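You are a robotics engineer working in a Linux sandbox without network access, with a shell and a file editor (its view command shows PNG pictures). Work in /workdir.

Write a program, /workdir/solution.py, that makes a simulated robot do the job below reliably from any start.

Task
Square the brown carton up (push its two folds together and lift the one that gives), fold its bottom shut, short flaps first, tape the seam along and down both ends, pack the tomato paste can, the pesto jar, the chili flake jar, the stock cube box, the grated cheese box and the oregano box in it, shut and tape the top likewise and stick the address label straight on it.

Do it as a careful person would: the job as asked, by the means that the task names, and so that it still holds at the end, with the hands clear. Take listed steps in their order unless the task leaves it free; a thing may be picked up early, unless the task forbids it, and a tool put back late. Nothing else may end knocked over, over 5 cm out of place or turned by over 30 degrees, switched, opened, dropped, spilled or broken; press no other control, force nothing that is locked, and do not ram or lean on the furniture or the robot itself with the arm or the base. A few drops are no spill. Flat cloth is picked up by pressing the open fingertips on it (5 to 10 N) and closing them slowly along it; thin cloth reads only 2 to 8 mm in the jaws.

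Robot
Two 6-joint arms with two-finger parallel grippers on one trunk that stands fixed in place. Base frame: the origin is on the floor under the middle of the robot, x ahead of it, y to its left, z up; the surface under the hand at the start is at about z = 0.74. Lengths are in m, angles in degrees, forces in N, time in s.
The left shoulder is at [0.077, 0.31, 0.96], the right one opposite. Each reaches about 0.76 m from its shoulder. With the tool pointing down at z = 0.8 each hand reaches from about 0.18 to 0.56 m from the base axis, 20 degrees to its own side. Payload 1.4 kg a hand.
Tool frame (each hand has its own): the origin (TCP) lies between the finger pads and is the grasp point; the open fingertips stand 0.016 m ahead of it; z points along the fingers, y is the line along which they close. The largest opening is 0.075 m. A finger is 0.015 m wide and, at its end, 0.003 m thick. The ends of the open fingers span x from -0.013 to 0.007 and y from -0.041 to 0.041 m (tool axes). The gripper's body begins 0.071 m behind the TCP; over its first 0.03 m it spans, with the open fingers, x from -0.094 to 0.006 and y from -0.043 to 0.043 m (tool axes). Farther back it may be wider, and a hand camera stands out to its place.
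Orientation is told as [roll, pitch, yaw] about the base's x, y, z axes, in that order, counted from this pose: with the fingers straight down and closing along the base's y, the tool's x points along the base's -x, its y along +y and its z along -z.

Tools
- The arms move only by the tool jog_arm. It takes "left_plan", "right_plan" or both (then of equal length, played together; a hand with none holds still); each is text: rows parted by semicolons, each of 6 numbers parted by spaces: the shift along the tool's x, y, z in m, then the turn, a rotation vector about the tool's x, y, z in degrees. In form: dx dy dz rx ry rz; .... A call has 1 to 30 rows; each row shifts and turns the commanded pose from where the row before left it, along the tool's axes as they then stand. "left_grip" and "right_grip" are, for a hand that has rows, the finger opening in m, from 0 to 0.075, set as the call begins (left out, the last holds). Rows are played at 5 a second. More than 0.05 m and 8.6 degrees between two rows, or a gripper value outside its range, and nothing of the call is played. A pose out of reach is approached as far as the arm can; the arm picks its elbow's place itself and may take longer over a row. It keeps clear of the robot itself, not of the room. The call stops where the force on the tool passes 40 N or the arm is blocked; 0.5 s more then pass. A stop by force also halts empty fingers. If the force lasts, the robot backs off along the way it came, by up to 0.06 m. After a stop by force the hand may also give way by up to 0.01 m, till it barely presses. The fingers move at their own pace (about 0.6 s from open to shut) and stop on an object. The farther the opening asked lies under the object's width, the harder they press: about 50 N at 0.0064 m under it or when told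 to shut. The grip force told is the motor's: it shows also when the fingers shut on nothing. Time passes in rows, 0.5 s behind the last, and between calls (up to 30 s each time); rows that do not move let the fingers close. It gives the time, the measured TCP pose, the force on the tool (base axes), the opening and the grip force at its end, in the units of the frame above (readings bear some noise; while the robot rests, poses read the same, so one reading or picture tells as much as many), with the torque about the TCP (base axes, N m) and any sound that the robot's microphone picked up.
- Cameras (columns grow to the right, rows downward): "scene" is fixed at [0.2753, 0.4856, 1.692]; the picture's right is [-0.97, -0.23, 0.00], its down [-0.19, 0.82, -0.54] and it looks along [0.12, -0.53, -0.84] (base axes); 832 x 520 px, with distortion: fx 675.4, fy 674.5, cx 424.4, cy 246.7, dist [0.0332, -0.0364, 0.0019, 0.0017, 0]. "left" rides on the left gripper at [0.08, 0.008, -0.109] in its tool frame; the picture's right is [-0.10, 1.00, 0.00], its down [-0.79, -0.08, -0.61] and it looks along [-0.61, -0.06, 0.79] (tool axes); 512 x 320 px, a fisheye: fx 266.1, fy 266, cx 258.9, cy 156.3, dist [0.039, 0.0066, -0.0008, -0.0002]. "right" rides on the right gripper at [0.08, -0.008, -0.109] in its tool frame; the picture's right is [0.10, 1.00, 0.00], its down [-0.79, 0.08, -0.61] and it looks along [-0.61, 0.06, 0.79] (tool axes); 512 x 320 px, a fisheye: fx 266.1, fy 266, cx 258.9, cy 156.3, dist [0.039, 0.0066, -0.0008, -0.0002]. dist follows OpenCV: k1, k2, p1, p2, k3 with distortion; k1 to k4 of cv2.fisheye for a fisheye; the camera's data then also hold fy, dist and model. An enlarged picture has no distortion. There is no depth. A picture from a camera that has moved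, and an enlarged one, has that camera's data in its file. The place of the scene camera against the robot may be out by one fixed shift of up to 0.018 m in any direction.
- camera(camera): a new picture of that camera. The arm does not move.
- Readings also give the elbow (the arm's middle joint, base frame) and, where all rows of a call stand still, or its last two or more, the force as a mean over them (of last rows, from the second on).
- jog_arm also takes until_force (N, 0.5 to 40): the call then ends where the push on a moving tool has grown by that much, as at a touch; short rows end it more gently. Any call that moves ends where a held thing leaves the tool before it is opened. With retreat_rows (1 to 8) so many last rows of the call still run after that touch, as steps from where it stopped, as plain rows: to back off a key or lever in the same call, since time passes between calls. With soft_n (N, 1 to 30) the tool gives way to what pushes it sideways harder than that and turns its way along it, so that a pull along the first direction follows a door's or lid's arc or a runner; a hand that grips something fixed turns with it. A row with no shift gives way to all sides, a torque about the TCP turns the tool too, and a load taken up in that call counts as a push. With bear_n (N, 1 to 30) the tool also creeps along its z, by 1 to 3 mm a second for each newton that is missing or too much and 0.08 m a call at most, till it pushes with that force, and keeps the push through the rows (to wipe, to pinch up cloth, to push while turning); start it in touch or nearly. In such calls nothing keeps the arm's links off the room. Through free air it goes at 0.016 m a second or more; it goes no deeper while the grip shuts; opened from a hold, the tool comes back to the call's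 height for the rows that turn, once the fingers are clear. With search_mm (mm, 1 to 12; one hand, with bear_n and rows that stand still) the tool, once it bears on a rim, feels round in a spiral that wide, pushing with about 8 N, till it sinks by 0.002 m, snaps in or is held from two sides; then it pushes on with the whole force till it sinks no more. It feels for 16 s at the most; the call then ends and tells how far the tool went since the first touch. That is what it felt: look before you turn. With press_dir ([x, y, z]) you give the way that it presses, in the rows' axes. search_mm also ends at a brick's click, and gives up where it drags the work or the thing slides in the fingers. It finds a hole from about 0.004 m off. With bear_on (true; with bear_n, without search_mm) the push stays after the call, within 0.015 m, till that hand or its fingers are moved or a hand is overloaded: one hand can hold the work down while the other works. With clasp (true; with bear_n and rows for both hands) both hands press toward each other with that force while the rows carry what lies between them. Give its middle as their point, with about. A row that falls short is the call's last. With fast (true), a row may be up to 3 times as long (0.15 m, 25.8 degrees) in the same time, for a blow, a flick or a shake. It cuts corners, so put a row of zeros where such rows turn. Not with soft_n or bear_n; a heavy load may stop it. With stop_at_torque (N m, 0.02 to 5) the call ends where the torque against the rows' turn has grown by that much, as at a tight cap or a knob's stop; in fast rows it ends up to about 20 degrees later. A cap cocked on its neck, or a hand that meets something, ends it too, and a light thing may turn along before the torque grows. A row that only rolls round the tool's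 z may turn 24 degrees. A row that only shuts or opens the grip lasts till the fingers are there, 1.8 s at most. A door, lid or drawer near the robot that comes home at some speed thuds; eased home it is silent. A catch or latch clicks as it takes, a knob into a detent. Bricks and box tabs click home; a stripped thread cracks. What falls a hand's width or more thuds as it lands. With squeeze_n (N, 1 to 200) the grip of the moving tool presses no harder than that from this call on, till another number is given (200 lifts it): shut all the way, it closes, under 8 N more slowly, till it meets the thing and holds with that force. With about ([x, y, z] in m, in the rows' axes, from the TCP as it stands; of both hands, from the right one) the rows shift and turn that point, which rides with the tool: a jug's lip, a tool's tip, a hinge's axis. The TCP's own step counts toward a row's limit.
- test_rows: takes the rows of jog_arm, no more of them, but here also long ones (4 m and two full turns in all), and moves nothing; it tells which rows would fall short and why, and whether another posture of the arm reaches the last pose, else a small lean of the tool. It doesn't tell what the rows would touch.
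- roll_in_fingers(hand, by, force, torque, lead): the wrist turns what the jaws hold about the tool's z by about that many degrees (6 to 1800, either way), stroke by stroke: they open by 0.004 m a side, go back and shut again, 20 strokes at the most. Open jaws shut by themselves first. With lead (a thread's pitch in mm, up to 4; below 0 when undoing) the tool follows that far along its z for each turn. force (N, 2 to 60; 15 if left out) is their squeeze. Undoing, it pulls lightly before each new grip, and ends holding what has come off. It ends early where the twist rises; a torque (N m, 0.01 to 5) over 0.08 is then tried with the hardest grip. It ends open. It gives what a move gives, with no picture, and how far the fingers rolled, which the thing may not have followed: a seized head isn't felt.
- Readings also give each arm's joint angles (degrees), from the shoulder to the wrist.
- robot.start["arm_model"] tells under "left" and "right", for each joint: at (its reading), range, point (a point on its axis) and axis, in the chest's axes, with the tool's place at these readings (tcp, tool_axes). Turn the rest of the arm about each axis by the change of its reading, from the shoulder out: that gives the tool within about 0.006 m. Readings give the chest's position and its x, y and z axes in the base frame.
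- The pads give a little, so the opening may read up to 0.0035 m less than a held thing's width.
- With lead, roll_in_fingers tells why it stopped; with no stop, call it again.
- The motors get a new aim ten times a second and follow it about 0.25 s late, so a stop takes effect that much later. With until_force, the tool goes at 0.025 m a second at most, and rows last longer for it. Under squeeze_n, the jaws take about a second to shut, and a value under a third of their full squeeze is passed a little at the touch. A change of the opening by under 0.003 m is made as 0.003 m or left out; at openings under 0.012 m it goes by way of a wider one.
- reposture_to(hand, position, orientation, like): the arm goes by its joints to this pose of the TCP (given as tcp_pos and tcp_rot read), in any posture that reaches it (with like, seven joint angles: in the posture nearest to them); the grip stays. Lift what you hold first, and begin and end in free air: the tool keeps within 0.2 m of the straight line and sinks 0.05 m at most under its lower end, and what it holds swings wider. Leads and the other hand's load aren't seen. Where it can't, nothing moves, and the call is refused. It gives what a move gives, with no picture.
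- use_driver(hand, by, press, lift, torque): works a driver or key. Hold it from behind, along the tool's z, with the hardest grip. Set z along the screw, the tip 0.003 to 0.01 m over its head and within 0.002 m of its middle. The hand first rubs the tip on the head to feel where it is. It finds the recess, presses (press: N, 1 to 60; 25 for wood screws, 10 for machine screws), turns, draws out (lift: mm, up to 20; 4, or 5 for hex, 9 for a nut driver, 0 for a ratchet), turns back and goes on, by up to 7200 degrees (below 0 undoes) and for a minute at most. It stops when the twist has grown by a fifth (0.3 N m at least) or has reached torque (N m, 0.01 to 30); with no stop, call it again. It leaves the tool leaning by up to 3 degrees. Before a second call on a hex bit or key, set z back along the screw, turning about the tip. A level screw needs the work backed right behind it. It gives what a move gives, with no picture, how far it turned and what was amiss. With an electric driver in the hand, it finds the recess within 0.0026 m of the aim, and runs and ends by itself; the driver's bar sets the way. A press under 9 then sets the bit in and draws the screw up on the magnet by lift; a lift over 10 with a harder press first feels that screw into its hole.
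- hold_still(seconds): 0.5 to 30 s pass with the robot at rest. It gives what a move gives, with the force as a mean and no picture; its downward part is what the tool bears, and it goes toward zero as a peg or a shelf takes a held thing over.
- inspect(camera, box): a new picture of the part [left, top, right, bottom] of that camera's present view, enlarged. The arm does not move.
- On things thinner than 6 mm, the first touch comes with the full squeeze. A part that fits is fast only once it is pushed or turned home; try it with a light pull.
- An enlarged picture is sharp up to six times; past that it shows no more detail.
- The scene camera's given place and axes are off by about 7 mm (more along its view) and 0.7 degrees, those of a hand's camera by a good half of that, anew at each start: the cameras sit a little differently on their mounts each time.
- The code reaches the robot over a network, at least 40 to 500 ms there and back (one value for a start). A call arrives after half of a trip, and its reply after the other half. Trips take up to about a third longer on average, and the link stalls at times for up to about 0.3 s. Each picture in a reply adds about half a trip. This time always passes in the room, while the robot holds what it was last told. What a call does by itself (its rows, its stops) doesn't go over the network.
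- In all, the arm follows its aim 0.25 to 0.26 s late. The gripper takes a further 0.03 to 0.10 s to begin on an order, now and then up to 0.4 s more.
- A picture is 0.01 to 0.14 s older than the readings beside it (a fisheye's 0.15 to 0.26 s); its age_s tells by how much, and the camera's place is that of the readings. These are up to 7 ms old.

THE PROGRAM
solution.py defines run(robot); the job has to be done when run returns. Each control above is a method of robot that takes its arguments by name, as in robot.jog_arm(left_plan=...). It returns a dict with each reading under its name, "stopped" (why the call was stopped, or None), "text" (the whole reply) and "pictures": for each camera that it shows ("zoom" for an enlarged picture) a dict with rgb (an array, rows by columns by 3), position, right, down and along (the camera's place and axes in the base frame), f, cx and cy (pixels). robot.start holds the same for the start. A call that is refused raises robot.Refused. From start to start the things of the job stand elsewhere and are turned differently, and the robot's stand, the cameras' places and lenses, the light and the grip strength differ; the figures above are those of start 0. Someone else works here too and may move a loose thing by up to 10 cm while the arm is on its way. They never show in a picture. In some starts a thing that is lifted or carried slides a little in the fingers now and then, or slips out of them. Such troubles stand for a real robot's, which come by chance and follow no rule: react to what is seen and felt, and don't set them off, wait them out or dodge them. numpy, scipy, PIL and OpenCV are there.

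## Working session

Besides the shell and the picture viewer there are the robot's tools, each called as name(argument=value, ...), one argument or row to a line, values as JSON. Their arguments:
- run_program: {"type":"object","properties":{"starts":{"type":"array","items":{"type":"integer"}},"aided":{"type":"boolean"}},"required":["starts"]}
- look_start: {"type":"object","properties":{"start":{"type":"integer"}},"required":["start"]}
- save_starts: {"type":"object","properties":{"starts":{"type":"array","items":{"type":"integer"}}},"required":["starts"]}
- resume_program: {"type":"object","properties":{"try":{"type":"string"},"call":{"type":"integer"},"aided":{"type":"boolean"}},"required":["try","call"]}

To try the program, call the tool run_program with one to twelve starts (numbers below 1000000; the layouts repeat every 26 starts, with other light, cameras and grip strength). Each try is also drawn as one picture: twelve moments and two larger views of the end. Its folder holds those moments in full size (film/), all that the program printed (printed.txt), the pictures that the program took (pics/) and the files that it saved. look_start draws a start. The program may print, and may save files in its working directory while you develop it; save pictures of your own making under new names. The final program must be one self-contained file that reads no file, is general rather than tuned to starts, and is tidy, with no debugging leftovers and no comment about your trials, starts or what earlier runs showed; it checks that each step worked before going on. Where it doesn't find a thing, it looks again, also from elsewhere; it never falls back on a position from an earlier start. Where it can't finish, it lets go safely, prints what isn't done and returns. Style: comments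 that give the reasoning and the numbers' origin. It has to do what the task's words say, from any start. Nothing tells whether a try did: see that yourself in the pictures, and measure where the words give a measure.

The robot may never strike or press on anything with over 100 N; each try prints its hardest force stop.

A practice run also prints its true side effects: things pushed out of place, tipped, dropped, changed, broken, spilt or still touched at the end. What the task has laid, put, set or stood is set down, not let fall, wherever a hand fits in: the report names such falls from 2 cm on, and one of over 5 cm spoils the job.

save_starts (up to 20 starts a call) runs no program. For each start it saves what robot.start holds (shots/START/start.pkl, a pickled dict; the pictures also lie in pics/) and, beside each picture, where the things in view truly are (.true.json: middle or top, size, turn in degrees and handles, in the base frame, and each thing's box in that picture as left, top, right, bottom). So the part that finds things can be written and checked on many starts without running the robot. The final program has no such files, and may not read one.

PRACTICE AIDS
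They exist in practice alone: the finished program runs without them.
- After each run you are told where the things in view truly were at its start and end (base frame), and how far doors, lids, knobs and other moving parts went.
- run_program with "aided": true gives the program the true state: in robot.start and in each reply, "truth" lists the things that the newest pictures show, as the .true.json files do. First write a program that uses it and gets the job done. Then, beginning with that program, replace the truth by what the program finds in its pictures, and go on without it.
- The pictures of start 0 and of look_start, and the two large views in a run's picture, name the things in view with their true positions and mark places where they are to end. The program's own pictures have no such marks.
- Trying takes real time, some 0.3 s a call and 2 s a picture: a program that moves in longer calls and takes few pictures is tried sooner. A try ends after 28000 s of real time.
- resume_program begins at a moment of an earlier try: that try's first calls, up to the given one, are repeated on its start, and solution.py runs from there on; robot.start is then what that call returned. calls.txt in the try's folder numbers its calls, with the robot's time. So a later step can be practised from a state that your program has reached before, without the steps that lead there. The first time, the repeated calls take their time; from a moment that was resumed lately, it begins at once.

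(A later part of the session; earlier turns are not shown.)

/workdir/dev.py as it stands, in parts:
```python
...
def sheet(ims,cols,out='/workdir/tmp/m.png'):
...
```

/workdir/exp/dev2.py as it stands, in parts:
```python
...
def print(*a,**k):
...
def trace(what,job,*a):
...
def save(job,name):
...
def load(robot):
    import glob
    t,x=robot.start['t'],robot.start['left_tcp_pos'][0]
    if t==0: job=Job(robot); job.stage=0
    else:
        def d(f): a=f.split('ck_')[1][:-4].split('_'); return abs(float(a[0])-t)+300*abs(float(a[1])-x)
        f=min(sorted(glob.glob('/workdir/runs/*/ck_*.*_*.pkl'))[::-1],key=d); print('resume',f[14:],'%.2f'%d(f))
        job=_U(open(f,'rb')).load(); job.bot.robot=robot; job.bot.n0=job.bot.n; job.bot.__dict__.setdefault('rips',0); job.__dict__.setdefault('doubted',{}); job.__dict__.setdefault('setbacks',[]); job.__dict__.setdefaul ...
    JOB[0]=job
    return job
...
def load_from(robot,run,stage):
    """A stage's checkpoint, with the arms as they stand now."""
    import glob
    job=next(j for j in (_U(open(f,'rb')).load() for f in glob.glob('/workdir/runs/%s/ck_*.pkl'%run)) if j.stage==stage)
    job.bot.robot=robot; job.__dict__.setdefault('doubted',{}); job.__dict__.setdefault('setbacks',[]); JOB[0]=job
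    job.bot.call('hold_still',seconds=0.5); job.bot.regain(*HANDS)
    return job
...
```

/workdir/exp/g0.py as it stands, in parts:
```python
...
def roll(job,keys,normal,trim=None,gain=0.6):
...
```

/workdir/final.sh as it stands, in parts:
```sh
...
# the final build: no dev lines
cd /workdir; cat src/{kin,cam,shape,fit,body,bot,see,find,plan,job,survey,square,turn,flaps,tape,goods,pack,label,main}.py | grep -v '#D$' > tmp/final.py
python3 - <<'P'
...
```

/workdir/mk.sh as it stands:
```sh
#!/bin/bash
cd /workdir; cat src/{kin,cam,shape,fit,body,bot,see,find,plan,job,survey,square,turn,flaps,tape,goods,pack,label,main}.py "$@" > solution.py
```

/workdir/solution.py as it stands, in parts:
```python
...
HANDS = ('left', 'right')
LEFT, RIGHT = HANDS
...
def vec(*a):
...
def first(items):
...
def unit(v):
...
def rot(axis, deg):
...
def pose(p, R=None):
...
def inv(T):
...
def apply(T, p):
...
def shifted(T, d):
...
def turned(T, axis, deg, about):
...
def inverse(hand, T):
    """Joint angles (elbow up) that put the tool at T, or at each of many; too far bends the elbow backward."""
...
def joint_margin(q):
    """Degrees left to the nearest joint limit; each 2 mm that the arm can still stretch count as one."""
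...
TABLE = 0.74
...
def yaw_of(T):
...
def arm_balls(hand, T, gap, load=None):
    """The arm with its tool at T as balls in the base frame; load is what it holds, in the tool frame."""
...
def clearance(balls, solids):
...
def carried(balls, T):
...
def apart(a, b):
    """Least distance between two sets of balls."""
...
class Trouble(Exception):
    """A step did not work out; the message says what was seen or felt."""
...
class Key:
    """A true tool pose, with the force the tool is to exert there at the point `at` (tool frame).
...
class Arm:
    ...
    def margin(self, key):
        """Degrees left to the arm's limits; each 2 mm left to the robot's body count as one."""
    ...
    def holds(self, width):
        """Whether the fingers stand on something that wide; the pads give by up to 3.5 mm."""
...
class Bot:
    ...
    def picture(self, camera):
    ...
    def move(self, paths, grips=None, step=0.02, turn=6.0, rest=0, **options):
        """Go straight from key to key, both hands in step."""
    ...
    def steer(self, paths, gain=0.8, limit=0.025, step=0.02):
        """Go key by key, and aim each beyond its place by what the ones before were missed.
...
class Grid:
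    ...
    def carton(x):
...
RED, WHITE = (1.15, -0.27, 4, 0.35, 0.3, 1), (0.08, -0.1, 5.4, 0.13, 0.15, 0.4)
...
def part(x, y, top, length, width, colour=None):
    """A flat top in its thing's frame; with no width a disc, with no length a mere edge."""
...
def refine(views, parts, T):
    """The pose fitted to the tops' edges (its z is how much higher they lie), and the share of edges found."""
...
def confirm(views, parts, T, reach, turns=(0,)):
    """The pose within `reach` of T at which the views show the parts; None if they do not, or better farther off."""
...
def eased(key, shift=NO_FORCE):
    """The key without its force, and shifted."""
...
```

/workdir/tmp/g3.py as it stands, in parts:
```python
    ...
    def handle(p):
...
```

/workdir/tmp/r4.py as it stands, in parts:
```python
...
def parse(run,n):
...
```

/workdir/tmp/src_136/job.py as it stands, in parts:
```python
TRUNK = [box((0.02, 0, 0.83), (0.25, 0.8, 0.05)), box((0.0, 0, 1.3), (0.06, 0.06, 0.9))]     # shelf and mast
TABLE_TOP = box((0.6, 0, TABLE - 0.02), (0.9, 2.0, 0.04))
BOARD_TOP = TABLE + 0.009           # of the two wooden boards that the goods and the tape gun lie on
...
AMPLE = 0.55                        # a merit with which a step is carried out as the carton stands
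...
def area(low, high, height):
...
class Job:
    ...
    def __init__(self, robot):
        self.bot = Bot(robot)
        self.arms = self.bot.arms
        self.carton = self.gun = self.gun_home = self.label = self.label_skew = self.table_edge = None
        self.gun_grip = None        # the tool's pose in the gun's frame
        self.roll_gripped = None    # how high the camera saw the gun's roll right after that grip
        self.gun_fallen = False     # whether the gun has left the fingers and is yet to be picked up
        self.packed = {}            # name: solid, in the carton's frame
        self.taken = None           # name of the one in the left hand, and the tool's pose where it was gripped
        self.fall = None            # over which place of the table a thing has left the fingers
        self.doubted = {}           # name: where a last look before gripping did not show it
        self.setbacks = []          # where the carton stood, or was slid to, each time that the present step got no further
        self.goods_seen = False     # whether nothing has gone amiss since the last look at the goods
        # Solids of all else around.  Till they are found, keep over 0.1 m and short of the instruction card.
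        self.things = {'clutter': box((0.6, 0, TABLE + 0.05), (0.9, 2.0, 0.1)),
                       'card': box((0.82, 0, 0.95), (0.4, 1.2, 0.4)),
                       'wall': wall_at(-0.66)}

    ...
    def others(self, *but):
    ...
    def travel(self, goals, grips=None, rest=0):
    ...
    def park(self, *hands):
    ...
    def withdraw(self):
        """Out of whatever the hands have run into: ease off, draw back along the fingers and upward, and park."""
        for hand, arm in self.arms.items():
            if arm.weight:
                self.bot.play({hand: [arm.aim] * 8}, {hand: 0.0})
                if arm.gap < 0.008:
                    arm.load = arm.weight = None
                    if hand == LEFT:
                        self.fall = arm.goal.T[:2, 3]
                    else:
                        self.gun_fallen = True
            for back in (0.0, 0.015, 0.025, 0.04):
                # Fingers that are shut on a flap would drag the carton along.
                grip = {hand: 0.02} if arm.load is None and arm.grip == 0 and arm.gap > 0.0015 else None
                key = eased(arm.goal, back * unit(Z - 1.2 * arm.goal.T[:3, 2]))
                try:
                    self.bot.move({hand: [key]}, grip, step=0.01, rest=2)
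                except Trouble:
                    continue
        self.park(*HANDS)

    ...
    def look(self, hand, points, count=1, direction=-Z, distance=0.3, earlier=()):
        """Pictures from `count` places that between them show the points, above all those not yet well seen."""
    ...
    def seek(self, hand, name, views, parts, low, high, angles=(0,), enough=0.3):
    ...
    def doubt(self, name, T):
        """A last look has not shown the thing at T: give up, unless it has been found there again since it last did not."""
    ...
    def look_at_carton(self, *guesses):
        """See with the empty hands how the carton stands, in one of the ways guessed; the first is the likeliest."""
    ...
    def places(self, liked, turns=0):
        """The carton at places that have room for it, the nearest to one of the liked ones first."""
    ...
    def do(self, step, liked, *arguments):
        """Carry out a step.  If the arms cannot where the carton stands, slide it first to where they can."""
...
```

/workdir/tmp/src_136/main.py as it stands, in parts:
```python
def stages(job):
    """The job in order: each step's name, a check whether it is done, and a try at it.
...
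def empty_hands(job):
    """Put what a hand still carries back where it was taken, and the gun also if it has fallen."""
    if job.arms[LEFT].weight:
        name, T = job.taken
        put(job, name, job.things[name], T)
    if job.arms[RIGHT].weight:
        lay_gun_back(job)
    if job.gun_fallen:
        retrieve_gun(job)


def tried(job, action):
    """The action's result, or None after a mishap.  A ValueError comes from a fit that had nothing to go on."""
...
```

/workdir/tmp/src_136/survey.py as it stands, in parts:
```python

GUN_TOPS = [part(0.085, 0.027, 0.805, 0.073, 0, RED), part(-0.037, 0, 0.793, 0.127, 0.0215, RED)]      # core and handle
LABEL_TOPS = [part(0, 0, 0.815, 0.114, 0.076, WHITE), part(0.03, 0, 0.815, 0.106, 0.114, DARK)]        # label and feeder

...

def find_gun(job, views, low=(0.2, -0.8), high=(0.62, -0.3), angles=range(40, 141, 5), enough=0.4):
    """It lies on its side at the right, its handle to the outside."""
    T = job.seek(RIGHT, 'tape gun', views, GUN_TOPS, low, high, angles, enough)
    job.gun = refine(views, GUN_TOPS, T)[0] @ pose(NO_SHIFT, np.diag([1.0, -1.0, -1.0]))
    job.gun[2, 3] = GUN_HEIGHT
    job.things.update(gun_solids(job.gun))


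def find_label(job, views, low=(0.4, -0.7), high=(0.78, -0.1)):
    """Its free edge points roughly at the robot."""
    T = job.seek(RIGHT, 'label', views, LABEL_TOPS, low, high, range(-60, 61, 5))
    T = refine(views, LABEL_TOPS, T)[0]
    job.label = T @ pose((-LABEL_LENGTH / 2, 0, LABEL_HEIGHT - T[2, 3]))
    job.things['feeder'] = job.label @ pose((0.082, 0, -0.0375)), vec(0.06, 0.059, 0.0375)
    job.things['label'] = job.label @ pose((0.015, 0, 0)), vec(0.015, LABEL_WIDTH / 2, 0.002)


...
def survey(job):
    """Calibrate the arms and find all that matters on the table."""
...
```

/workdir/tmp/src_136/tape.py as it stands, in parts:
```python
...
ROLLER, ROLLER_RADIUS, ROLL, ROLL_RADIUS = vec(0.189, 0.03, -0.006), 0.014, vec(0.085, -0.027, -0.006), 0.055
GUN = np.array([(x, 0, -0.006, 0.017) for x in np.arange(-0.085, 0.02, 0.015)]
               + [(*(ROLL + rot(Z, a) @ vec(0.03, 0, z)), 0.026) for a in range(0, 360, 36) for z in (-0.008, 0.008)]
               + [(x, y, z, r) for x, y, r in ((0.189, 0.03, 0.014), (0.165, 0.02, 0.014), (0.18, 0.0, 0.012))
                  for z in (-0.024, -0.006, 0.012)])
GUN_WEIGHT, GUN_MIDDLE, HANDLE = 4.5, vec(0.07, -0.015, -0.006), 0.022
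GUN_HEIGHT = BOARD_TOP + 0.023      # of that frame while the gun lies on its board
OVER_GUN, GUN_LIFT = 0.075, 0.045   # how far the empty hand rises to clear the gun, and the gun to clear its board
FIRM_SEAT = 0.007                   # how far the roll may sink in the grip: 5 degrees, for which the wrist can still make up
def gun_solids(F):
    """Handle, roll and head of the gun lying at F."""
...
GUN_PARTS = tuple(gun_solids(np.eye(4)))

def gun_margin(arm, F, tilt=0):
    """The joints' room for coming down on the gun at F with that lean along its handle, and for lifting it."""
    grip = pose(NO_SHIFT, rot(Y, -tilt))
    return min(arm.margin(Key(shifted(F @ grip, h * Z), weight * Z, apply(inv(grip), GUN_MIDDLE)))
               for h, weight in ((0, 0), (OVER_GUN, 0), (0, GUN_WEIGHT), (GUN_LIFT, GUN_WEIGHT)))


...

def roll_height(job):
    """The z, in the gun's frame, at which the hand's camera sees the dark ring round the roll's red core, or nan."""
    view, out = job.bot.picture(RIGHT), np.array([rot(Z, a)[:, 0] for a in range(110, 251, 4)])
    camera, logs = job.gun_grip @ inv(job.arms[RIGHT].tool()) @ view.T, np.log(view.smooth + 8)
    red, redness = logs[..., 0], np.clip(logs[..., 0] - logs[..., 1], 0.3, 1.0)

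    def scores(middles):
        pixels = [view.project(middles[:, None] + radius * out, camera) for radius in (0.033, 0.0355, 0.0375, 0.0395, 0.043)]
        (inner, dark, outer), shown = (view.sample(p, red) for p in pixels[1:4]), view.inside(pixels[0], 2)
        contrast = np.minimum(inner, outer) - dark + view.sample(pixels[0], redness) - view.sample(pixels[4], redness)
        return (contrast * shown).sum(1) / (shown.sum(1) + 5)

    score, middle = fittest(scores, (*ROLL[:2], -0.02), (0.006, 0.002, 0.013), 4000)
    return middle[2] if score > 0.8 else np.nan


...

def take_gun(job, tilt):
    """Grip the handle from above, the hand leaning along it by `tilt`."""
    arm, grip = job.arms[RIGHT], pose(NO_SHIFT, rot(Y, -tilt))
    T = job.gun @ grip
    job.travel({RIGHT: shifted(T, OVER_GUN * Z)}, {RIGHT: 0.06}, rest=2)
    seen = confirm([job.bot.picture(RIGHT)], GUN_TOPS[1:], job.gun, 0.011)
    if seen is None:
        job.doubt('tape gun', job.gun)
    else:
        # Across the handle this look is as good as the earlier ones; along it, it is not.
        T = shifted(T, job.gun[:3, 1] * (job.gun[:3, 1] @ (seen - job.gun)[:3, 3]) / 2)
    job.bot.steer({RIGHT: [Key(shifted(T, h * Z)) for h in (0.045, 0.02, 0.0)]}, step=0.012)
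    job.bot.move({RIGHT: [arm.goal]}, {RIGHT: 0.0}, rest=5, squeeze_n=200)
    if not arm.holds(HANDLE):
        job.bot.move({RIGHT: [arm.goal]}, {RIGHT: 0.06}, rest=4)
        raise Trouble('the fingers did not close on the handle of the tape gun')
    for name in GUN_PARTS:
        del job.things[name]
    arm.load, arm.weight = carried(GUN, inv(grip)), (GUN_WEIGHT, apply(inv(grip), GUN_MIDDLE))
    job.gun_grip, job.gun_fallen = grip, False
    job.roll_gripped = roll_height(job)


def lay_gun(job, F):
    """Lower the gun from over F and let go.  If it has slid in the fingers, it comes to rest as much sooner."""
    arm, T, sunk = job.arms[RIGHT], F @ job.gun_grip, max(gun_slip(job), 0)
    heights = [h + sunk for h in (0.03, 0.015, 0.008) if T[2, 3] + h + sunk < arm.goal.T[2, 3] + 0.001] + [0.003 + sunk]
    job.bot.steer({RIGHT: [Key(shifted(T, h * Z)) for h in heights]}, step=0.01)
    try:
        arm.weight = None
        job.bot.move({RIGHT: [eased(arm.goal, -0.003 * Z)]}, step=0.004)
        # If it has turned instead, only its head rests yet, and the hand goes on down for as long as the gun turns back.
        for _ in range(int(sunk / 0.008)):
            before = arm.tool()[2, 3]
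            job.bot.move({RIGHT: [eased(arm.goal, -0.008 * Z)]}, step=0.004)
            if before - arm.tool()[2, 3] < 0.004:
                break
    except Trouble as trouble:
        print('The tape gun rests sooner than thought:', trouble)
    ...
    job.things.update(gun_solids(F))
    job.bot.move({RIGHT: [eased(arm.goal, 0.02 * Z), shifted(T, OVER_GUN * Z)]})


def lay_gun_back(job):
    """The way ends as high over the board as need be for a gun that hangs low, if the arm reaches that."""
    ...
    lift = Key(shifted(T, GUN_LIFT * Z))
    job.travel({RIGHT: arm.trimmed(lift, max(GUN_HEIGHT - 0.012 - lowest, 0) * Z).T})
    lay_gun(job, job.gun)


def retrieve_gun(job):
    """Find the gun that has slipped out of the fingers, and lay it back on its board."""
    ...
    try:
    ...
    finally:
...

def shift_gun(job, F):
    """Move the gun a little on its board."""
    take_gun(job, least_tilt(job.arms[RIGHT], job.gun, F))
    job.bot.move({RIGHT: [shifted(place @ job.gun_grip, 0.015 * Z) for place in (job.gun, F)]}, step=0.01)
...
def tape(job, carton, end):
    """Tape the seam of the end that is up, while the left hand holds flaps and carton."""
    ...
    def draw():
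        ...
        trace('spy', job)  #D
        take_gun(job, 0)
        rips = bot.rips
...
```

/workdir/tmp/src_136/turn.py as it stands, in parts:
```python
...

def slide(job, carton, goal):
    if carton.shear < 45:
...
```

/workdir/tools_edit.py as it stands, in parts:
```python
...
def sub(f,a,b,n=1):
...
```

```bash
cd /workdir && awk '$2>385 && $2<480' runs/136_start284/calls.txt | tr '\n' ';' | sed 's/ s / /g; s/jog_arm/j/g' | cut -c1-1500; python3 - <<'EOF'
import re
s=open('/workdir/src/turn.py').read()
i=s.index('def slide'); print(s[i:i+5200])
EOF
```

```text
169 386.2 j;170 390.5 j;171 391.4 j;172 392.2 j;173 393.1 j;174 393.9 j;175 394.8 j;176 395.6 j;177 396.5 j;178 397.4 j;179 398.2 j;180 399.1 j;181 399.9 j;182 400.8 j;183 401.6 j;184 402.5 j;185 412.1 hold_still;186 414.6 j;187 418.7 j;188 420.4 j;189 420.5 camera;190 420.7 camera;191 424.8 j;192 424.9 camera;193 430.1 j;194 430.2 camera;195 436.2 j;196 438.5 j;197 441.5 j;198 441.7 camera;199 443.0 j;200 444.3 j;201 445.3 j;202 447.4 j;203 447.5 camera;204 449.3 j;205 455.6 j;206 456.5 reposture_to;207 458.3 j;208 459.8 j;209 461.4 j;210 463.3 j;211 465.6 j;212 466.8 j;213 468.3 j;214 469.9 j;215 471.8 j;216 475.9 j;
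def slide(job, carton, goal):
    if carton.shear < 45:
        yield from drag(job, carton, goal)
    elif carton.limp:
        yield from by_flaps(job, carton, goal)
    else:
        (heights, squeeze), frames = SLIDES[carton.turns], [blend(carton.T, goal.T, s) for s in np.linspace(0, 1, 6)]
        merit, _, step = best_of((height, clasp(job, carton, frames, height * Z, squeeze)) for height in heights)
        yield merit
        yield
        perform(step)


def tumble(job, carton, goal):
    """Tip the carton a quarter turn away from the robot.

    The tips take it behind its middle.  As they rise, its weight turns it between them with its far lower
    edge trailing on the table; that edge swings through under the tips, and as they sink again it takes
    the carton the rest of the way.
    """
    T, u, ahead = carton.T, carton.along, carton.across
    edge = vec(*carton.place[:2], TABLE) + ahead * ((carton.corners - carton.middle) @ ahead).max()
    spot = 0.005 * Z - 0.052 * ahead
    held, lever = spot @ T[:3, :3], edge - carton.middle - spot
    over = math.degrees(math.atan2(lever @ ahead, -lever[2]))

    def tipped(tilt, share=1.0):
        return turned(turned(T, u, tilt, edge), Z, share * (goal.place[2] - carton.place[2]), edge)

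    def landing(tilt):
        return shifted(tipped(tilt), (goal.middle - tipped(90)[:3, 3]) * (1, 1, 0))

    yield (apply(landing(90) @ inv(T), [edge + s * u for s in (-HALF[0], HALF[0])])[:, 0].min() - job.table_edge) / 0.01
    swung = min(90.0, over + 27)
    way = (apply(landing(swung), held) - carton.middle - spot) * (1, 1, 0)
    frames = []
    for tilt in np.linspace(0, over, 9):
        share = np.clip((tilt - 5) / (over - 5), 0, 1)
        F = tipped(tilt, share)
        frames.append(shifted(F, (carton.middle + spot - apply(F, held)) * (1, 1, 0) + share * (way + 0.007 * Z)))
    frames.append(shifted(landing(swung), apply(frames[-1], held) - apply(landing(swung), held)))
    frames += [landing(tilt) for tilt in np.linspace(swung, 90, 1 + int((95 - swung) / 6))]
    yield from clasp(job, carton, frames + [shifted(frames[-1], -0.002 * Z)], spot, 14)


def tip_over(job, carton, liked):
    """Turn the carton a quarter turn away from the robot and set it down near one of the liked places."""
    if carton.turns == 1:
        # Its trailing edge lets a tumbling carton be steered only so far.
        liked = [np.r_[place[0], carton.place[1:] + np.clip(place[1:] - carton.place[1:], (-0.05, -12), (0.05, 12))]
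                 for place in liked]
    way = tumble if carton.turns == 1 else by_flaps
    if way is by_flaps:
        yield first_hold(job, carton)
    merit, goal, step = best_of(((goal, way(job, carton, goal)) for goal in job.places(liked, 1)), 6)
    yield merit
    yield
    trace('note', job, 'tumble', carton.place, goal.place, merit)  #D
    job.expect(step, goal, carton.at((carton.place + goal.place) / 2), carton)


def turn_on(job, liked):
    starts = [(0.44, -0.08, 0)] if job.carton.turns == 1 else [(0.51, job.carton.place[1], 0)]
    job.do(tip_over, starts, np.array(liked, float))


def twist_square(job, carton):
    step = by_flaps(job, carton, carton)
    yield rate(step)
    yield
    job.expect(step, carton.sheared(90.0), carton)
```

```bash
cd /workdir && cat tools_edit.py; grep -n "fall\b" src/*.py | cut -c1-170; sed -n 136,150p src/goods.py; sed -n 84,100p src/kin.py
```

```text
import re
def cut(f,name):
    s=open(f).read(); i=s.index('def %s('%name); m=re.search(r'\n\n\n(?=def |[A-Z#])',s[i:])
    s=s[:i].rstrip('\n')+'\n'+(s[i+m.start()+1:] if m else ''); open(f,'w').write(s)
def sub(f,a,b,n=1):
    s=open(f).read(); assert a in s,(f,a); open(f,'w').write(s.replace(a,b) if n==0 else s.replace(a,b,n))
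def add(f,t): open(f,'a').write(t)
src/goods.py:111:    upset = job.fall is not None or name in job.things and np.any(job.things[name][1] != half_of(name))
src/goods.py:156:    if job.fall is not None:
src/goods.py:159:        views += job.look(LEFT, area(job.fall - 0.15, job.fall + 0.15, TABLE + 0.03), 2, earlier=views)
src/goods.py:160:        low, high = np.min([low, job.fall - 0.2, middle - 0.13], 0), np.max([high, job.fall + 0.2, middle + 0.13], 0)
src/job.py:61:        self.fall = None            # over which place of the table a thing has left the fingers
src/job.py:95:                        self.fall = arm.goal.T[:2, 3]
src/pack.py:93:    job.taken, job.fall = (name, T), None
src/pack.py:236:    job.taken = job.fall = None

def find_goods(job, views, low, high):
    """The goods that are not yet packed; the pale ones last, when the others' places are ruled out."""
    taken = contents(job)
    for name in sorted(set(GOODS) - set(job.packed), key=lambda n: (GOODS[n][1] == WHITE, GOODS[n][1] == METAL, n)):
        job.things[name] = job.search(LEFT, name, views, area(low, high, TABLE + 0.05),
                                      lambda: locate(job, name, views, low, high, taken), 0.25)
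        taken.append(job.things[name])
    # A heap of blue cloth lies somewhere behind the board.  It is about 0.22 wide and 0.08 high.
    grid = Grid((0.25, 0.2), (0.9, 0.8), 0.01)
    blue = cv2.erode(evidence(views, grid, TABLE + 0.03, CLOTH)[2], None) > 0.4
    if blue.sum() > 15:
        job.things['cloth'] = pose((*grid.xy[blue].mean(0), TABLE + 0.04)), vec(0.11, 0, 0.04)


def shifted(T, d):
    return pose(T[:3, 3] + np.asarray(d, float), T[:3, :3])


def turned(T, axis, deg, about):
    R = rot(axis, deg)
    return pose(R @ (T[:3, 3] - about) + about, R @ T[:3, :3])


def axes(z, x=None, y=None):
    """Tool axes from the finger direction z and, roughly, the tool's x or y."""
    z = unit(z)
    if x is None:
        x = np.cross(y, z)
    x = unit(x - z * np.dot(x, z))
    return np.column_stack([x, np.cross(z, x), z])
```

```bash
cd /workdir && cat > tmp/e1.py <<'EOF'
from tools_edit import *
T='src/tape.py'
s=open(T).read()
a=s.index('def gun_margin'); b=s.index('def roll_height')
s=s[:a]+'''def handle_grip(tilt=0, lean=0, turn=0, back=0.0):
    """The tool's pose in the gun's frame: leaning along the handle by `tilt` and across it by `lean`, turned
    round by `turn`, and that far back from the roll."""
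    return turned(pose(-back * X, rot(Z, turn) @ rot(Y, -tilt)), X, lean, vec(0, 0, ROLL[2]))


def off_handle(F, grip):
    """The way that the open hand goes from the gun at F: back along its fingers, but square to the handle."""
    return -unit(F[:3, 1:3] @ grip[1:3, 2])


def gun_margin(arm, F, grip=np.eye(4)):
    """The joints' room for coming down on the gun at F with that grip, and for lifting it."""
    moments = (NO_SHIFT, 0), (OVER_GUN * off_handle(F, grip), 0), (NO_SHIFT, GUN_WEIGHT), (GUN_LIFT * Z, GUN_WEIGHT)
    return min(arm.margin(Key(shifted(F @ grip, shift), weight * Z, apply(inv(grip), GUN_MIDDLE)))
               for shift, weight in moments)


def least_tilt(arm, *frames):
    """The least lean along the handle with which the hand reaches the gun at these places."""
    for tilt in range(0, 46, 3):
        if min(gun_margin(arm, F, handle_grip(tilt)) for F in frames) > 5:
            return tilt
    raise Trouble('the tape gun lies out of reach')


def look_at_gun(job):
    points = apply(job.gun, [(x, y, -0.03) for x in (-0.1, -0.04, 0.02, 0.08, 0.12) for y in (-0.06, 0.01)])
    find_gun(job, job.look(RIGHT, points, 2, distance=0.26), job.gun[:2, 3] - 0.13, job.gun[:2, 3] + 0.13,
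             yaw_of(job.gun) + np.arange(-50, 51, 5), job.gun[2, 3])


'''+s[b:]
a=s.index('def take_gun'); b=s.index('def lay_gun(')
s=s[:a]+'''def bear_gun(job, grip):
    arm, job.gun_grip = job.arms[RIGHT], grip
    arm.load, arm.weight = carried(GUN, inv(grip)), (GUN_WEIGHT, apply(inv(grip), GUN_MIDDLE))


def take_gun(job, grip):
    arm, T, out = job.arms[RIGHT], job.gun @ grip, off_handle(job.gun, grip)
    job.travel({RIGHT: shifted(T, OVER_GUN * out)}, {RIGHT: 0.06}, rest=2)
    seen = confirm([job.bot.picture(RIGHT)], gun_tops(job.gun[2, 3])[1:], job.gun, 0.011)
    if seen is None:
        job.doubt('tape gun', job.gun)
    else:
        # Across the handle this look is as good as the earlier ones; along it, it is not.
        T = shifted(T, job.gun[:3, 1] * (job.gun[:3, 1] @ (seen - job.gun)[:3, 3]) / 2)
    job.bot.steer({RIGHT: [Key(shifted(T, h * out)) for h in (0.045, 0.02, 0.0)]}, step=0.012)
    job.bot.move({RIGHT: [arm.goal]}, {RIGHT: 0.0}, rest=5, squeeze_n=200)
    trace('note', job, 'gun gap', arm.gap)  #D
    # A hand that leans across the handle has it by two edges, which are up to 0.04 apart.
    if not (arm.holds(HANDLE) or out[2] < 0.99 and HANDLE < arm.gap < 0.042):
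        job.bot.move({RIGHT: [arm.goal]}, {RIGHT: 0.06}, rest=4)
        raise Trouble('the fingers did not close on the handle of the tape gun')
    for name in GUN_PARTS:
        del job.things[name]
    bear_gun(job, grip)
    job.roll_gripped = roll_height(job)


'''+s[b:]
s=s.replace('''    job.bot.move({RIGHT: [eased(arm.goal, 0.02 * Z), shifted(T, OVER_GUN * Z)]})''','''    out = off_handle(F, job.gun_grip)
    job.bot.move({RIGHT: [eased(arm.goal, 0.02 * out), shifted(T, OVER_GUN * out)]})''')
s=s.replace("max(GUN_HEIGHT - 0.012 - lowest, 0)","max(job.gun[2, 3] - 0.012 - lowest, 0)")
a=s.index('def retrieve_gun'); b=s.index('def shift_gun')
s=s[:a]+s[b:]
s=s.replace("take_gun(job, least_tilt(job.arms[RIGHT], job.gun, F))","take_gun(job, handle_grip(least_tilt(job.arms[RIGHT], job.gun, F)))")
s=s.replace("take_gun(job, 0)","take_gun(job, handle_grip())")
s=s.replace("GUN_HEIGHT = BOARD_TOP + 0.023      # of that frame while the gun lies on its board\n","")
open(T,'w').write(s)

S='src/survey.py'
sub(S,"GUN_TOPS = [part(0.085, 0.027, 0.805, 0.073, 0, RED), part(-0.037, 0, 0.793, 0.127, 0.0215, RED)]      # core and handle\n",
 "GUN_HEIGHT = BOARD_TOP + 0.023      # of the tape gun's frame while it lies on its board\n")
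s=open(S).read(); a=s.index('def find_gun'); b=s.index('def find_label')
s=s[:a]+'''def gun_tops(height):
    """The core of the roll and the handle, with the gun's frame at that height."""
    return [part(0.085, 0.027, height + 0.033, 0.073, 0, RED), part(-0.037, 0, height + 0.021, 0.127, 0.0215, RED)]


def find_gun(job, views, low=(0.2, -0.8), high=(0.62, -0.3), angles=range(40, 141, 5), height=GUN_HEIGHT, enough=0.4):
    """At first it lies on its side at the right, its handle to the outside."""
    T = job.seek(RIGHT, 'tape gun', views, gun_tops(height), low, high, angles, enough)
    job.gun = refine(views, gun_tops(height), T)[0] @ pose(NO_SHIFT, np.diag([1.0, -1.0, -1.0]))
    job.gun[2, 3] = height
    job.things.update(gun_solids(job.gun))


'''+s[b:]
open(S,'w').write(s)
sub('src/job.py',"        self.gun_fallen = False     # whether the gun has left the fingers and is yet to be picked up\n",
 "        self.gun_astray = None      # round which place the gun is to be sought, from its fall till it is back on its board\n")
sub('src/job.py',"                        self.gun_fallen = True\n","                        self.gun_astray = arm.goal.T[:2, 3]\n")
sub('src/main.py',"    if job.gun_fallen:\n","    if job.gun_astray is not None:\n")
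open('src/astray.py','w').write('''

# For a gun that lies anyhow: tilt, lean, turn and setback of the grips, the plainest first.
ODD_GRIPS = sorted(itertools.product(range(-45, 61, 15), (0, -20, 20, -35, 35, -50, 50), (0, 180), (0, 0.03, 0.055)),
                   key=lambda grip: np.abs(grip) @ (1 / 45, 1 / 12, 1 / 400, 20))


def lying(job, F):
    """The gun's frame at the height of what its roll lies on there: the board or the table."""
    off_board = clearance(np.array([(*apply(F, ROLL)[:2], TABLE + 0.004, 0)]), [job.things['gun board']]) > 0
    return shifted(F, (GUN_HEIGHT - off_board * (BOARD_TOP - TABLE) - F[2, 3]) * Z)


def grip_merit(job, F, grip, obstacles):
    """How much room joints and hand have for that grip on the gun at F (1 is ample)."""
    arm, own = job.arms[RIGHT], list(gun_solids(F).values())[1:]
    merit = gun_margin(arm, F, grip) / 8
    for h in (0, 0.04, OVER_GUN) if merit > 0 else ():
        balls = arm_balls(RIGHT, shifted(F @ grip, h * off_handle(F, grip)), 0.06)
        merit = min(merit, clearance(balls, obstacles) / 0.015, clearance(balls, own) / 0.006,
                    1 + clearance(balls, [TABLE_TOP]) / 0.015)
    return merit


def way_station(job, grip, obstacles):
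    """The gun's own place if it can be laid there with that grip, else the free one most like it, or None."""
    home = job.gun_home
    for x, y, turn in sorted(itertools.product((0, -0.04, 0.04), np.arange(0, 0.26, 0.05), range(-180, 180, 15)),
                             key=lambda change: np.abs(change) @ (1, 1, 1 / 150)):
        F = lying(job, shifted(turned(home, Z, turn, apply(home, ROLL)), (x, y, 0))) if x or y or turn else home
        if joint_margin(inverse(RIGHT, F @ grip)) > 4 and grip_merit(job, F, grip, obstacles) > AMPLE and (
                F is home or apply(F, ROLL)[0] > job.table_edge + 0.05 and clearance(carried(GUN, F), obstacles) > 0.015):
            return F
    return None


def bring_gun_nearer(job, carton):
    """Pick up the gun where it lies, and lay it in its place or on the way there."""
    arm, obstacles = job.arms[RIGHT], TRUNK + job.others('gun board', *GUN_PARTS) + carton.panels
    merit, stance, station = 0.0, None, None
    for option in ODD_GRIPS:
        grip = handle_grip(*option)
        if merit < AMPLE and joint_margin(inverse(RIGHT, job.gun @ grip)) > 2:
            rating = grip_merit(job, job.gun, grip, obstacles)
            place = way_station(job, grip, obstacles) if rating > merit + 0.1 else None
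            if place is not None:
                merit, stance, station = rating, option, place
    yield merit
    yield
    trace('note', job, 'gun at', job.gun[:3, 3], yaw_of(job.gun), 'grip', stance, 'to', station[:3, 3], yaw_of(station))  #D
    take_gun(job, handle_grip(*stance))
    job.gun = station
    job.bot.move({RIGHT: [eased(arm.goal, GUN_LIFT * Z)]}, step=0.01)
    trace('note', job, 'gap lifted', arm.gap)  #D
    if stance[1] and arm.holds(HANDLE):
        # Held by two edges, the handle has turned to lie flat between the jaws.
        bear_gun(job, handle_grip(stance[0], 0, *stance[2:]))
        place = way_station(job, job.gun_grip, obstacles)
        job.gun = station if place is None else place
    job.gun_astray = job.gun[:2, 3]
    lay_gun_back(job)


def retrieve_gun(job):
    """Find the gun that has slipped out of the fingers, and bring it back to its board, if need be by stages."""
    if job.gun_home is None:
        job.gun_home = job.gun
    low, high, near = (job.table_edge - 0.06, -0.72), (job.table_edge + 0.53, 0.15), job.gun_astray
    views = [job.bot.picture('scene')] + job.look(RIGHT, area(near - 0.17, near + 0.17, TABLE + 0.05), 3)
    find_gun(job, views, low, high, range(0, 360, 6), GUN_HEIGHT + TABLE - BOARD_TOP, 0.2)
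    for _ in range(4):
        job.gun = lying(job, job.gun)
        job.gun_astray = job.gun[:2, 3]
        look_at_gun(job)
        job.do(bring_gun_nearer, [(0.42, 0.0, 0)])
        if job.gun is job.gun_home:
            job.gun_astray = job.gun_home = None
            return
    raise Trouble('the tape gun does not get back to its board')
''')
EOF
python3 tmp/e1.py && sed -i 's/flaps,tape,goods/flaps,tape,astray,goods/' mk.sh final.sh && cat final.sh && grep -n "GUN_TOPS\|gun_fallen" src/*.py; grep -n "gun_fallen" exp/dev2.py | cut -c1-50; sed -i "s/job.__dict__.setdefault('gun_fallen',False)/job.__dict__.setdefault('gun_astray',None)/; s/job.__dict__.setdefault('setbacks',\[\]); JOB\[0\]=job/job.__dict__.setdefault('setbacks',[]); job.__dict__.setdefault('gun_astray',None); JOB[0]=job/" exp/dev2.py
cat > exp/t3.py <<'EOF'
@guarded
def run(robot):
    job=load_from(robot,'139_start319',6)
    job.things.pop('gun handle',0); job.things.pop('gun roll',0); job.things.pop('gun head',0)
    job.gun_astray=vec(0.587,-0.291)
    job.withdraw(); job.look_at_carton(); save(job,'fallen')
    for k in range(3):
        if tried(job,lambda: retrieve_gun(job) or True): break
        job.withdraw(); job.look_at_carton(); empty_hands(job)
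    job.park(*HANDS); look_at_gun(job); print(job.gun[:3,3],yaw_of(job.gun)); job.park(*HANDS)
EOF
./mk.sh exp/dev2.py exp/t3.py; python3 -c "import ast;ast.parse(open('solution.py').read())"
```

```text
#!/bin/bash
# the final build: no dev lines
cd /workdir; cat src/{kin,cam,shape,fit,body,bot,see,find,plan,job,survey,square,turn,flaps,tape,astray,goods,pack,label,main}.py | grep -v '#D$' > tmp/final.py
python3 - <<'P'
import ast,re,collections,builtins
s=open('/workdir/tmp/final.py').read(); t=ast.parse(s)
loads=collections.Counter(n.id for n in ast.walk(t) if isinstance(n,ast.Name) and isinstance(n.ctx,ast.Load))
attrs=collections.Counter(n.attr for n in ast.walk(t) if isinstance(n,ast.Attribute) and isinstance(n.ctx,ast.Load))
top=[]
for n in t.body:
    if isinstance(n,(ast.FunctionDef,ast.ClassDef)): top.append(n.name)
    if isinstance(n,ast.Assign): top+=[m.id for x in n.targets for m in ast.walk(x) if isinstance(m,ast.Name)]
    if isinstance(n,(ast.Import,ast.ImportFrom)): top+=[(a.asname or a.name).split('.')[0] for a in n.names]
print('unused top:',[n for n in top if not loads[n]]); print('twice:',[n for n,c in collections.Counter(top).items() if c>1])
print('unused methods/attrs:',sorted({f.name for c in t.body if isinstance(c,ast.ClassDef) for f in c.body if isinstance(f,ast.FunctionDef) and not attrs[f.name] and f.name[0]!='_'}|{n.attr for n in ast.walk(t) if isinstance(n,ast.Attribute) and isinstance(n.ctx,ast.Store) and not attrs[n.attr]}))
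stores={n.id for n in ast.walk(t) if isinstance(n,ast.Name) and isinstance(n.ctx,ast.Store)}|{n.arg for n in ast.walk(t) if isinstance(n,ast.arg)}|{n.name for n in ast.walk(t) if isinstance(n,(ast.FunctionDef,ast.ExceptHandler))}|set(top)
print('undefined:',[n for n in loads if n not in stores and not hasattr(builtins,n)])
for f in ast.walk(t):
    if isinstance(f,ast.FunctionDef):
        l={n.id for n in ast.walk(f) if isinstance(n,ast.Name) and isinstance(n.ctx,ast.Load)}
        u=[n.id for n in ast.walk(f) if isinstance(n,ast.Name) and isinstance(n.ctx,ast.Store) and n.id not in l and n.id!='_']+[a.arg for a in f.args.args if a.arg not in l and a.arg!='self']
        if u: print('unused in',f.name,u)
L=s.split('\n'); print(len(L),'lines; longest',max(map(len,L)),'; over 140:',sum(len(l)>140 for l in L),'over 130:',sum(len(l)>130 for l in L),'over 120:',sum(len(l)>120 for l in L))
print('blank-line faults:',[i+1 for i,l in enumerate(L) if re.match(r'(def|class|@)',l) and i>2 and not L[i-1].startswith(('@','#')) and (L[i-1] or L[i-2] or not L[i-3])])
P
88:        job=_U(open(f,'rb')).load(); job.bot.ro
```

resume_program(
  try="137_start319",
  call=235,
  aided=true,
)

```text
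start 319: the program ran to its end; ended at 608 s after 63 calls; force stops 0; side effects: none; picture: runs/140_start319/film.png
truly, at the start (base frame, m): brown carton middle [0.451, -0.115, 0.742], turned -85.0 degrees; tomato paste can middle [0.545, 0.136, 0.78], turned 83.0 degrees; brown carton inside top [0.407, -0.119, 0.828], turned -85.0 degrees; pesto jar middle [0.447, 0.14, 0.782], turned 88.0 degrees; chili flake jar middle [0.349, 0.143, 0.784], turned 93.0 degrees; stock cube box middle [0.548, 0.236, 0.764], turned 87.0 degrees; grated cheese box middle [0.45, 0.24, 0.778], turned 92.0 degrees; oregano box middle [0.352, 0.243, 0.774], turned 86.0 degrees; address label middle [0.608, -0.493, 0.815], turned -89.0 degrees; brown carton front bottom flap middle [0.357, -0.123, 0.742], turned to 0.0 degrees (shut 90.0, open 0.0); brown carton left bottom flap middle [0.358, -0.088, 0.749], turned to 0.0 degrees (shut 90.0, open 0.0); brown carton back bottom flap middle [0.373, -0.293, 0.752], turned to 0.0 degrees (shut 90.0, open 0.0); brown carton left wall middle [0.448, -0.08, 0.749], turned to 2.0 degrees (shut 90.0, open 0.0); brown carton back wall middle [0.467, -0.284, 0.752], turned to 178.0 degrees (shut 90.0, open 0.0); brown carton left top flap middle [0.537, -0.072, 0.749], turned to 0.0 degrees (shut 90.0, open 0.0); brown carton front top flap middle [0.544, -0.106, 0.742], turned to 0.0 degrees (shut 90.0, open 0.0)
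truly, at the end (base frame, m): brown carton middle [0.387, -0.171, 0.876], turned -53.0 degrees; tomato paste can middle [0.545, 0.136, 0.78], turned 83.0 degrees; brown carton inside top [0.456, -0.119, 0.921], turned -53.0 degrees; pesto jar middle [0.447, 0.14, 0.782], turned 88.0 degrees; chili flake jar middle [0.349, 0.143, 0.784], turned 93.0 degrees; stock cube box middle [0.548, 0.236, 0.764], turned 87.0 degrees; grated cheese box middle [0.45, 0.24, 0.778], turned 92.0 degrees; oregano box middle [0.352, 0.243, 0.774], turned 86.0 degrees; address label middle [0.608, -0.493, 0.815], turned -89.0 degrees; brown carton right bottom flap middle [0.507, -0.183, 0.924], turned to 88.9 degrees (shut 90.0, open 0.0); brown carton front bottom flap middle [0.414, -0.15, 0.953], turned to 53.4 degrees (shut 90.0, open 0.0); brown carton right wall middle [0.531, -0.219, 0.876], turned to 87.8 degrees (shut 90.0, open 0.0); brown carton left bottom flap middle [0.41, -0.06, 0.924], turned to 88.9 degrees (shut 90.0, open 0.0); brown carton back bottom flap middle [0.502, -0.093, 0.953], turned to 53.4 degrees (shut 90.0, open 0.0); brown carton left wall middle [0.385, -0.024, 0.876], turned to 87.8 degrees (shut 90.0, open 0.0); brown carton back wall middle [0.529, -0.072, 0.876], turned to 92.2 degrees (shut 90.0, open 0.0)
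truly, parts that move: brown carton front bottom flap turns from 90 (shut) to 0 (open) degrees: 0 at the start, 0 to 90.3 on the way, 53.4 at the end; brown carton left bottom flap turns from 90 (shut) to 0 (open) degrees: 0 at the start, 0 to 90.1 on the way, 88.9 at the end; brown carton back bottom flap turns from 90 (shut) to 0 (open) degrees: 0 at the start, 0 to 90.3 on the way, 53.4 at the end; brown carton left wall turns from 90 (shut) to 0 (open) degrees: 2 at the start, 2 to 87.8 on the way, 87.8 at the end; brown carton back wall turns from 90 (shut) to 0 (open) degrees: 178 at the start, 92.2 to 178 on the way, 92.2 at the end; brown carton left top flap turns from 90 (shut) to 0 (open) degrees: 0 at the start, 0 to 0 on the way, 0 at the end; brown carton front top flap turns from 90 (shut) to 0 (open) degrees: 0 at the start, 0 to 0 on the way, 0 at the end; brown carton right wall turns from 90 (shut) to 0 (open) degrees: 87.7 at the start, 87.7 to 87.8 on the way, 87.8 at the end
```

```bash
cd /workdir && cat runs/140*/out.txt | cut -c1-300
```

```text
196 LOOK82 128,128 k1 460,-121,37 sh88 53,87,53,91/-0,1,1,-2 
== fallen: call 196 t 511 cpu 1
[tape 10][tape 10][tape 24][tape 20][tape 26][tape 19][tape 20]Backing off: the tape gun is not to be seen
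229 LOOK93 136,136 k1 459,-121,37 sh88 52,86,54,90/-0,-0,0,-2 
[tape 17][tape 17][tape 17][tape 17]FAILED Trouble('the tape gun is not to be seen') search:1566 < seek:1569 < find_gun:1703 < retrieve_gun:2669 < empty_hands:3252 < run:3457 < run:3394
```

```bash
cd /workdir && export PYTHONPATH=$PYTHONPATH:/workdir && python3 -c "
from dev import *
fs=sorted(glob.glob('/workdir/runs/140_start319/pics/*_right.png'))
print(len(fs))
sheet([np.array(Image.open(f).convert('RGB')) for f in fs[1:10]],3)"
```

```text
20
```

View /workdir/tmp/m.png

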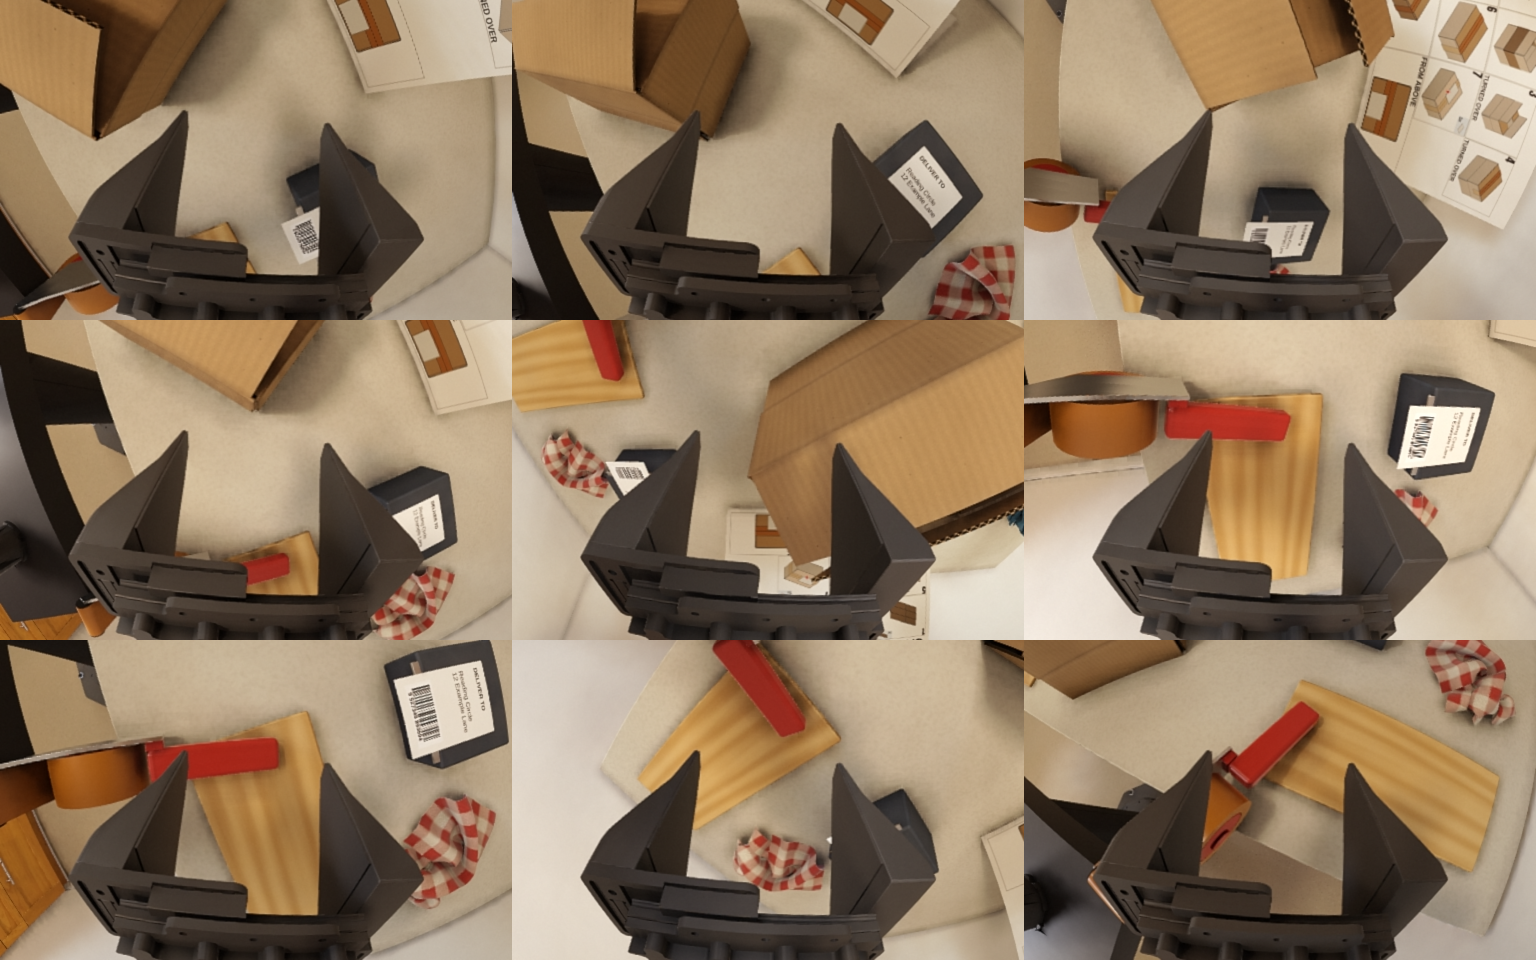

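```bash
cd /workdir && cat > exp/t3.py <<'EOF'
@guarded
def run(robot):
    job=load_from(robot,'139_start319',6)
    job.gun=pose((0.397,-0.62,GUN_HEIGHT),rot(Z,89)@np.diag([1.,-1,-1]))
    job.things.pop('gun handle',0); job.things.pop('gun roll',0); job.things.pop('gun head',0)
    job.gun_astray=vec(0.587,-0.291)
    job.withdraw(); job.look_at_carton(); save(job,'fallen')
    for k in range(2):
        if tried(job,lambda: empty_hands(job) or True): break
        job.withdraw(); job.look_at_carton()
    job.park(*HANDS); print(job.gun[:3,3],yaw_of(job.gun))
EOF
./mk.sh exp/dev2.py exp/t3.py
```

```text
(no output)
```

resume_program(
  try="137_start319",
  call=212,
  aided=true,
)

```text
start 319: the program ran to its end; ended at 613 s after 85 calls; force stops 0; side effects: none; picture: runs/141_start319/film.png
truly, at the start (base frame, m): brown carton middle [0.451, -0.115, 0.742], turned -85.0 degrees; tomato paste can middle [0.545, 0.136, 0.78], turned 83.0 degrees; brown carton inside top [0.407, -0.119, 0.828], turned -85.0 degrees; pesto jar middle [0.447, 0.14, 0.782], turned 88.0 degrees; chili flake jar middle [0.349, 0.143, 0.784], turned 93.0 degrees; stock cube box middle [0.548, 0.236, 0.764], turned 87.0 degrees; grated cheese box middle [0.45, 0.24, 0.778], turned 92.0 degrees; oregano box middle [0.352, 0.243, 0.774], turned 86.0 degrees; address label middle [0.608, -0.493, 0.815], turned -89.0 degrees; brown carton front bottom flap middle [0.357, -0.123, 0.742], turned to 0.0 degrees (shut 90.0, open 0.0); brown carton left bottom flap middle [0.358, -0.088, 0.749], turned to 0.0 degrees (shut 90.0, open 0.0); brown carton back bottom flap middle [0.373, -0.293, 0.752], turned to 0.0 degrees (shut 90.0, open 0.0); brown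 carton left wall middle [0.448, -0.08, 0.749], turned to 2.0 degrees (shut 90.0, open 0.0); brown carton back wall middle [0.467, -0.284, 0.752], turned to 178.0 degrees (shut 90.0, open 0.0); brown carton left top flap middle [0.537, -0.072, 0.749], turned to 0.0 degrees (shut 90.0, open 0.0); brown carton front top flap middle [0.544, -0.106, 0.742], turned to 0.0 degrees (shut 90.0, open 0.0)
truly, at the end (base frame, m): brown carton middle [0.381, -0.166, 0.876], turned -53.0 degrees; tomato paste can middle [0.545, 0.136, 0.78], turned 83.0 degrees; brown carton inside top [0.45, -0.113, 0.921], turned -53.0 degrees; pesto jar middle [0.447, 0.14, 0.782], turned 88.0 degrees; chili flake jar middle [0.349, 0.143, 0.784], turned 93.0 degrees; stock cube box middle [0.548, 0.236, 0.764], turned 87.0 degrees; grated cheese box middle [0.45, 0.24, 0.778], turned 92.0 degrees; oregano box middle [0.352, 0.243, 0.774], turned 86.0 degrees; address label middle [0.608, -0.493, 0.815], turned -89.0 degrees; red tape gun middle [0.28, -0.438, 0.79], turned 176.0 degrees; brown carton front bottom flap middle [0.408, -0.145, 0.953], turned to 53.3 degrees (shut 90.0, open 0.0); brown carton right bottom flap middle [0.501, -0.178, 0.924], turned to 88.9 degrees (shut 90.0, open 0.0); brown carton right wall middle [0.525, -0.213, 0.876], turned to 87.8 degrees (shut 90.0, open 0.0); brown carton front top flap middle [0.381, -0.165, 0.783], turned to 0.6 degrees (shut 90.0, open 0.0); packing board middle [0.403, -0.628, 0.744], turned -90.0 degrees; brown carton back bottom flap middle [0.495, -0.087, 0.953], turned to 53.4 degrees (shut 90.0, open 0.0)
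truly, parts that move: brown carton front bottom flap turns from 90 (shut) to 0 (open) degrees: 0 at the start, 0 to 90.3 on the way, 53.3 at the end; brown carton left bottom flap turns from 90 (shut) to 0 (open) degrees: 0 at the start, 0 to 90.1 on the way, 88.9 at the end; brown carton back bottom flap turns from 90 (shut) to 0 (open) degrees: 0 at the start, 0 to 90.3 on the way, 53.4 at the end; brown carton left wall turns from 90 (shut) to 0 (open) degrees: 2 at the start, 2 to 87.8 on the way, 87.8 at the end; brown carton back wall turns from 90 (shut) to 0 (open) degrees: 178 at the start, 92.2 to 178 on the way, 92.2 at the end; brown carton left top flap turns from 90 (shut) to 0 (open) degrees: 0 at the start, 0 to 0 on the way, 0 at the end; brown carton front top flap turns from 90 (shut) to 0 (open) degrees: 0 at the start, 0 to 0.6 on the way, 0.6 at the end; brown carton right wall turns from 90 (shut) to 0 (open) degrees: 87.7 at the start, 87.7 to 87.8 on the way, 87.8 at the end
```

```bash
cd /workdir && cat runs/141*/out.txt | cut -c1-300
```

```text
   BUMP 192 red tape gun 293 travel<park<withdraw<run
<194 thud>196 LOOK79 118,118 k1 454,-115,37 sh88 53,88,53,90/0,1,0,-2 
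== fallen: call 196 t 464 cpu 1
[tape 10][tape 10][tape 15][tape 23][tape 21][tape 19][tape 18][tape 18]Backing off: the tape gun is not to be seen
235 LOOK81 93,93 k1 453,-115,36 sh88 53,87,54,90/-0,1,1,-2 
[tape 21][tape 20][tape 20][tape 20][tape 20]Backing off: the tape gun is not to be seen
265 LOOK89 130,130 k1 453,-116,37 sh88 53,87,55,89/-0,-0,-0,-2 
[ 0.394 -0.451  0.763] -1.7893196406764629
```

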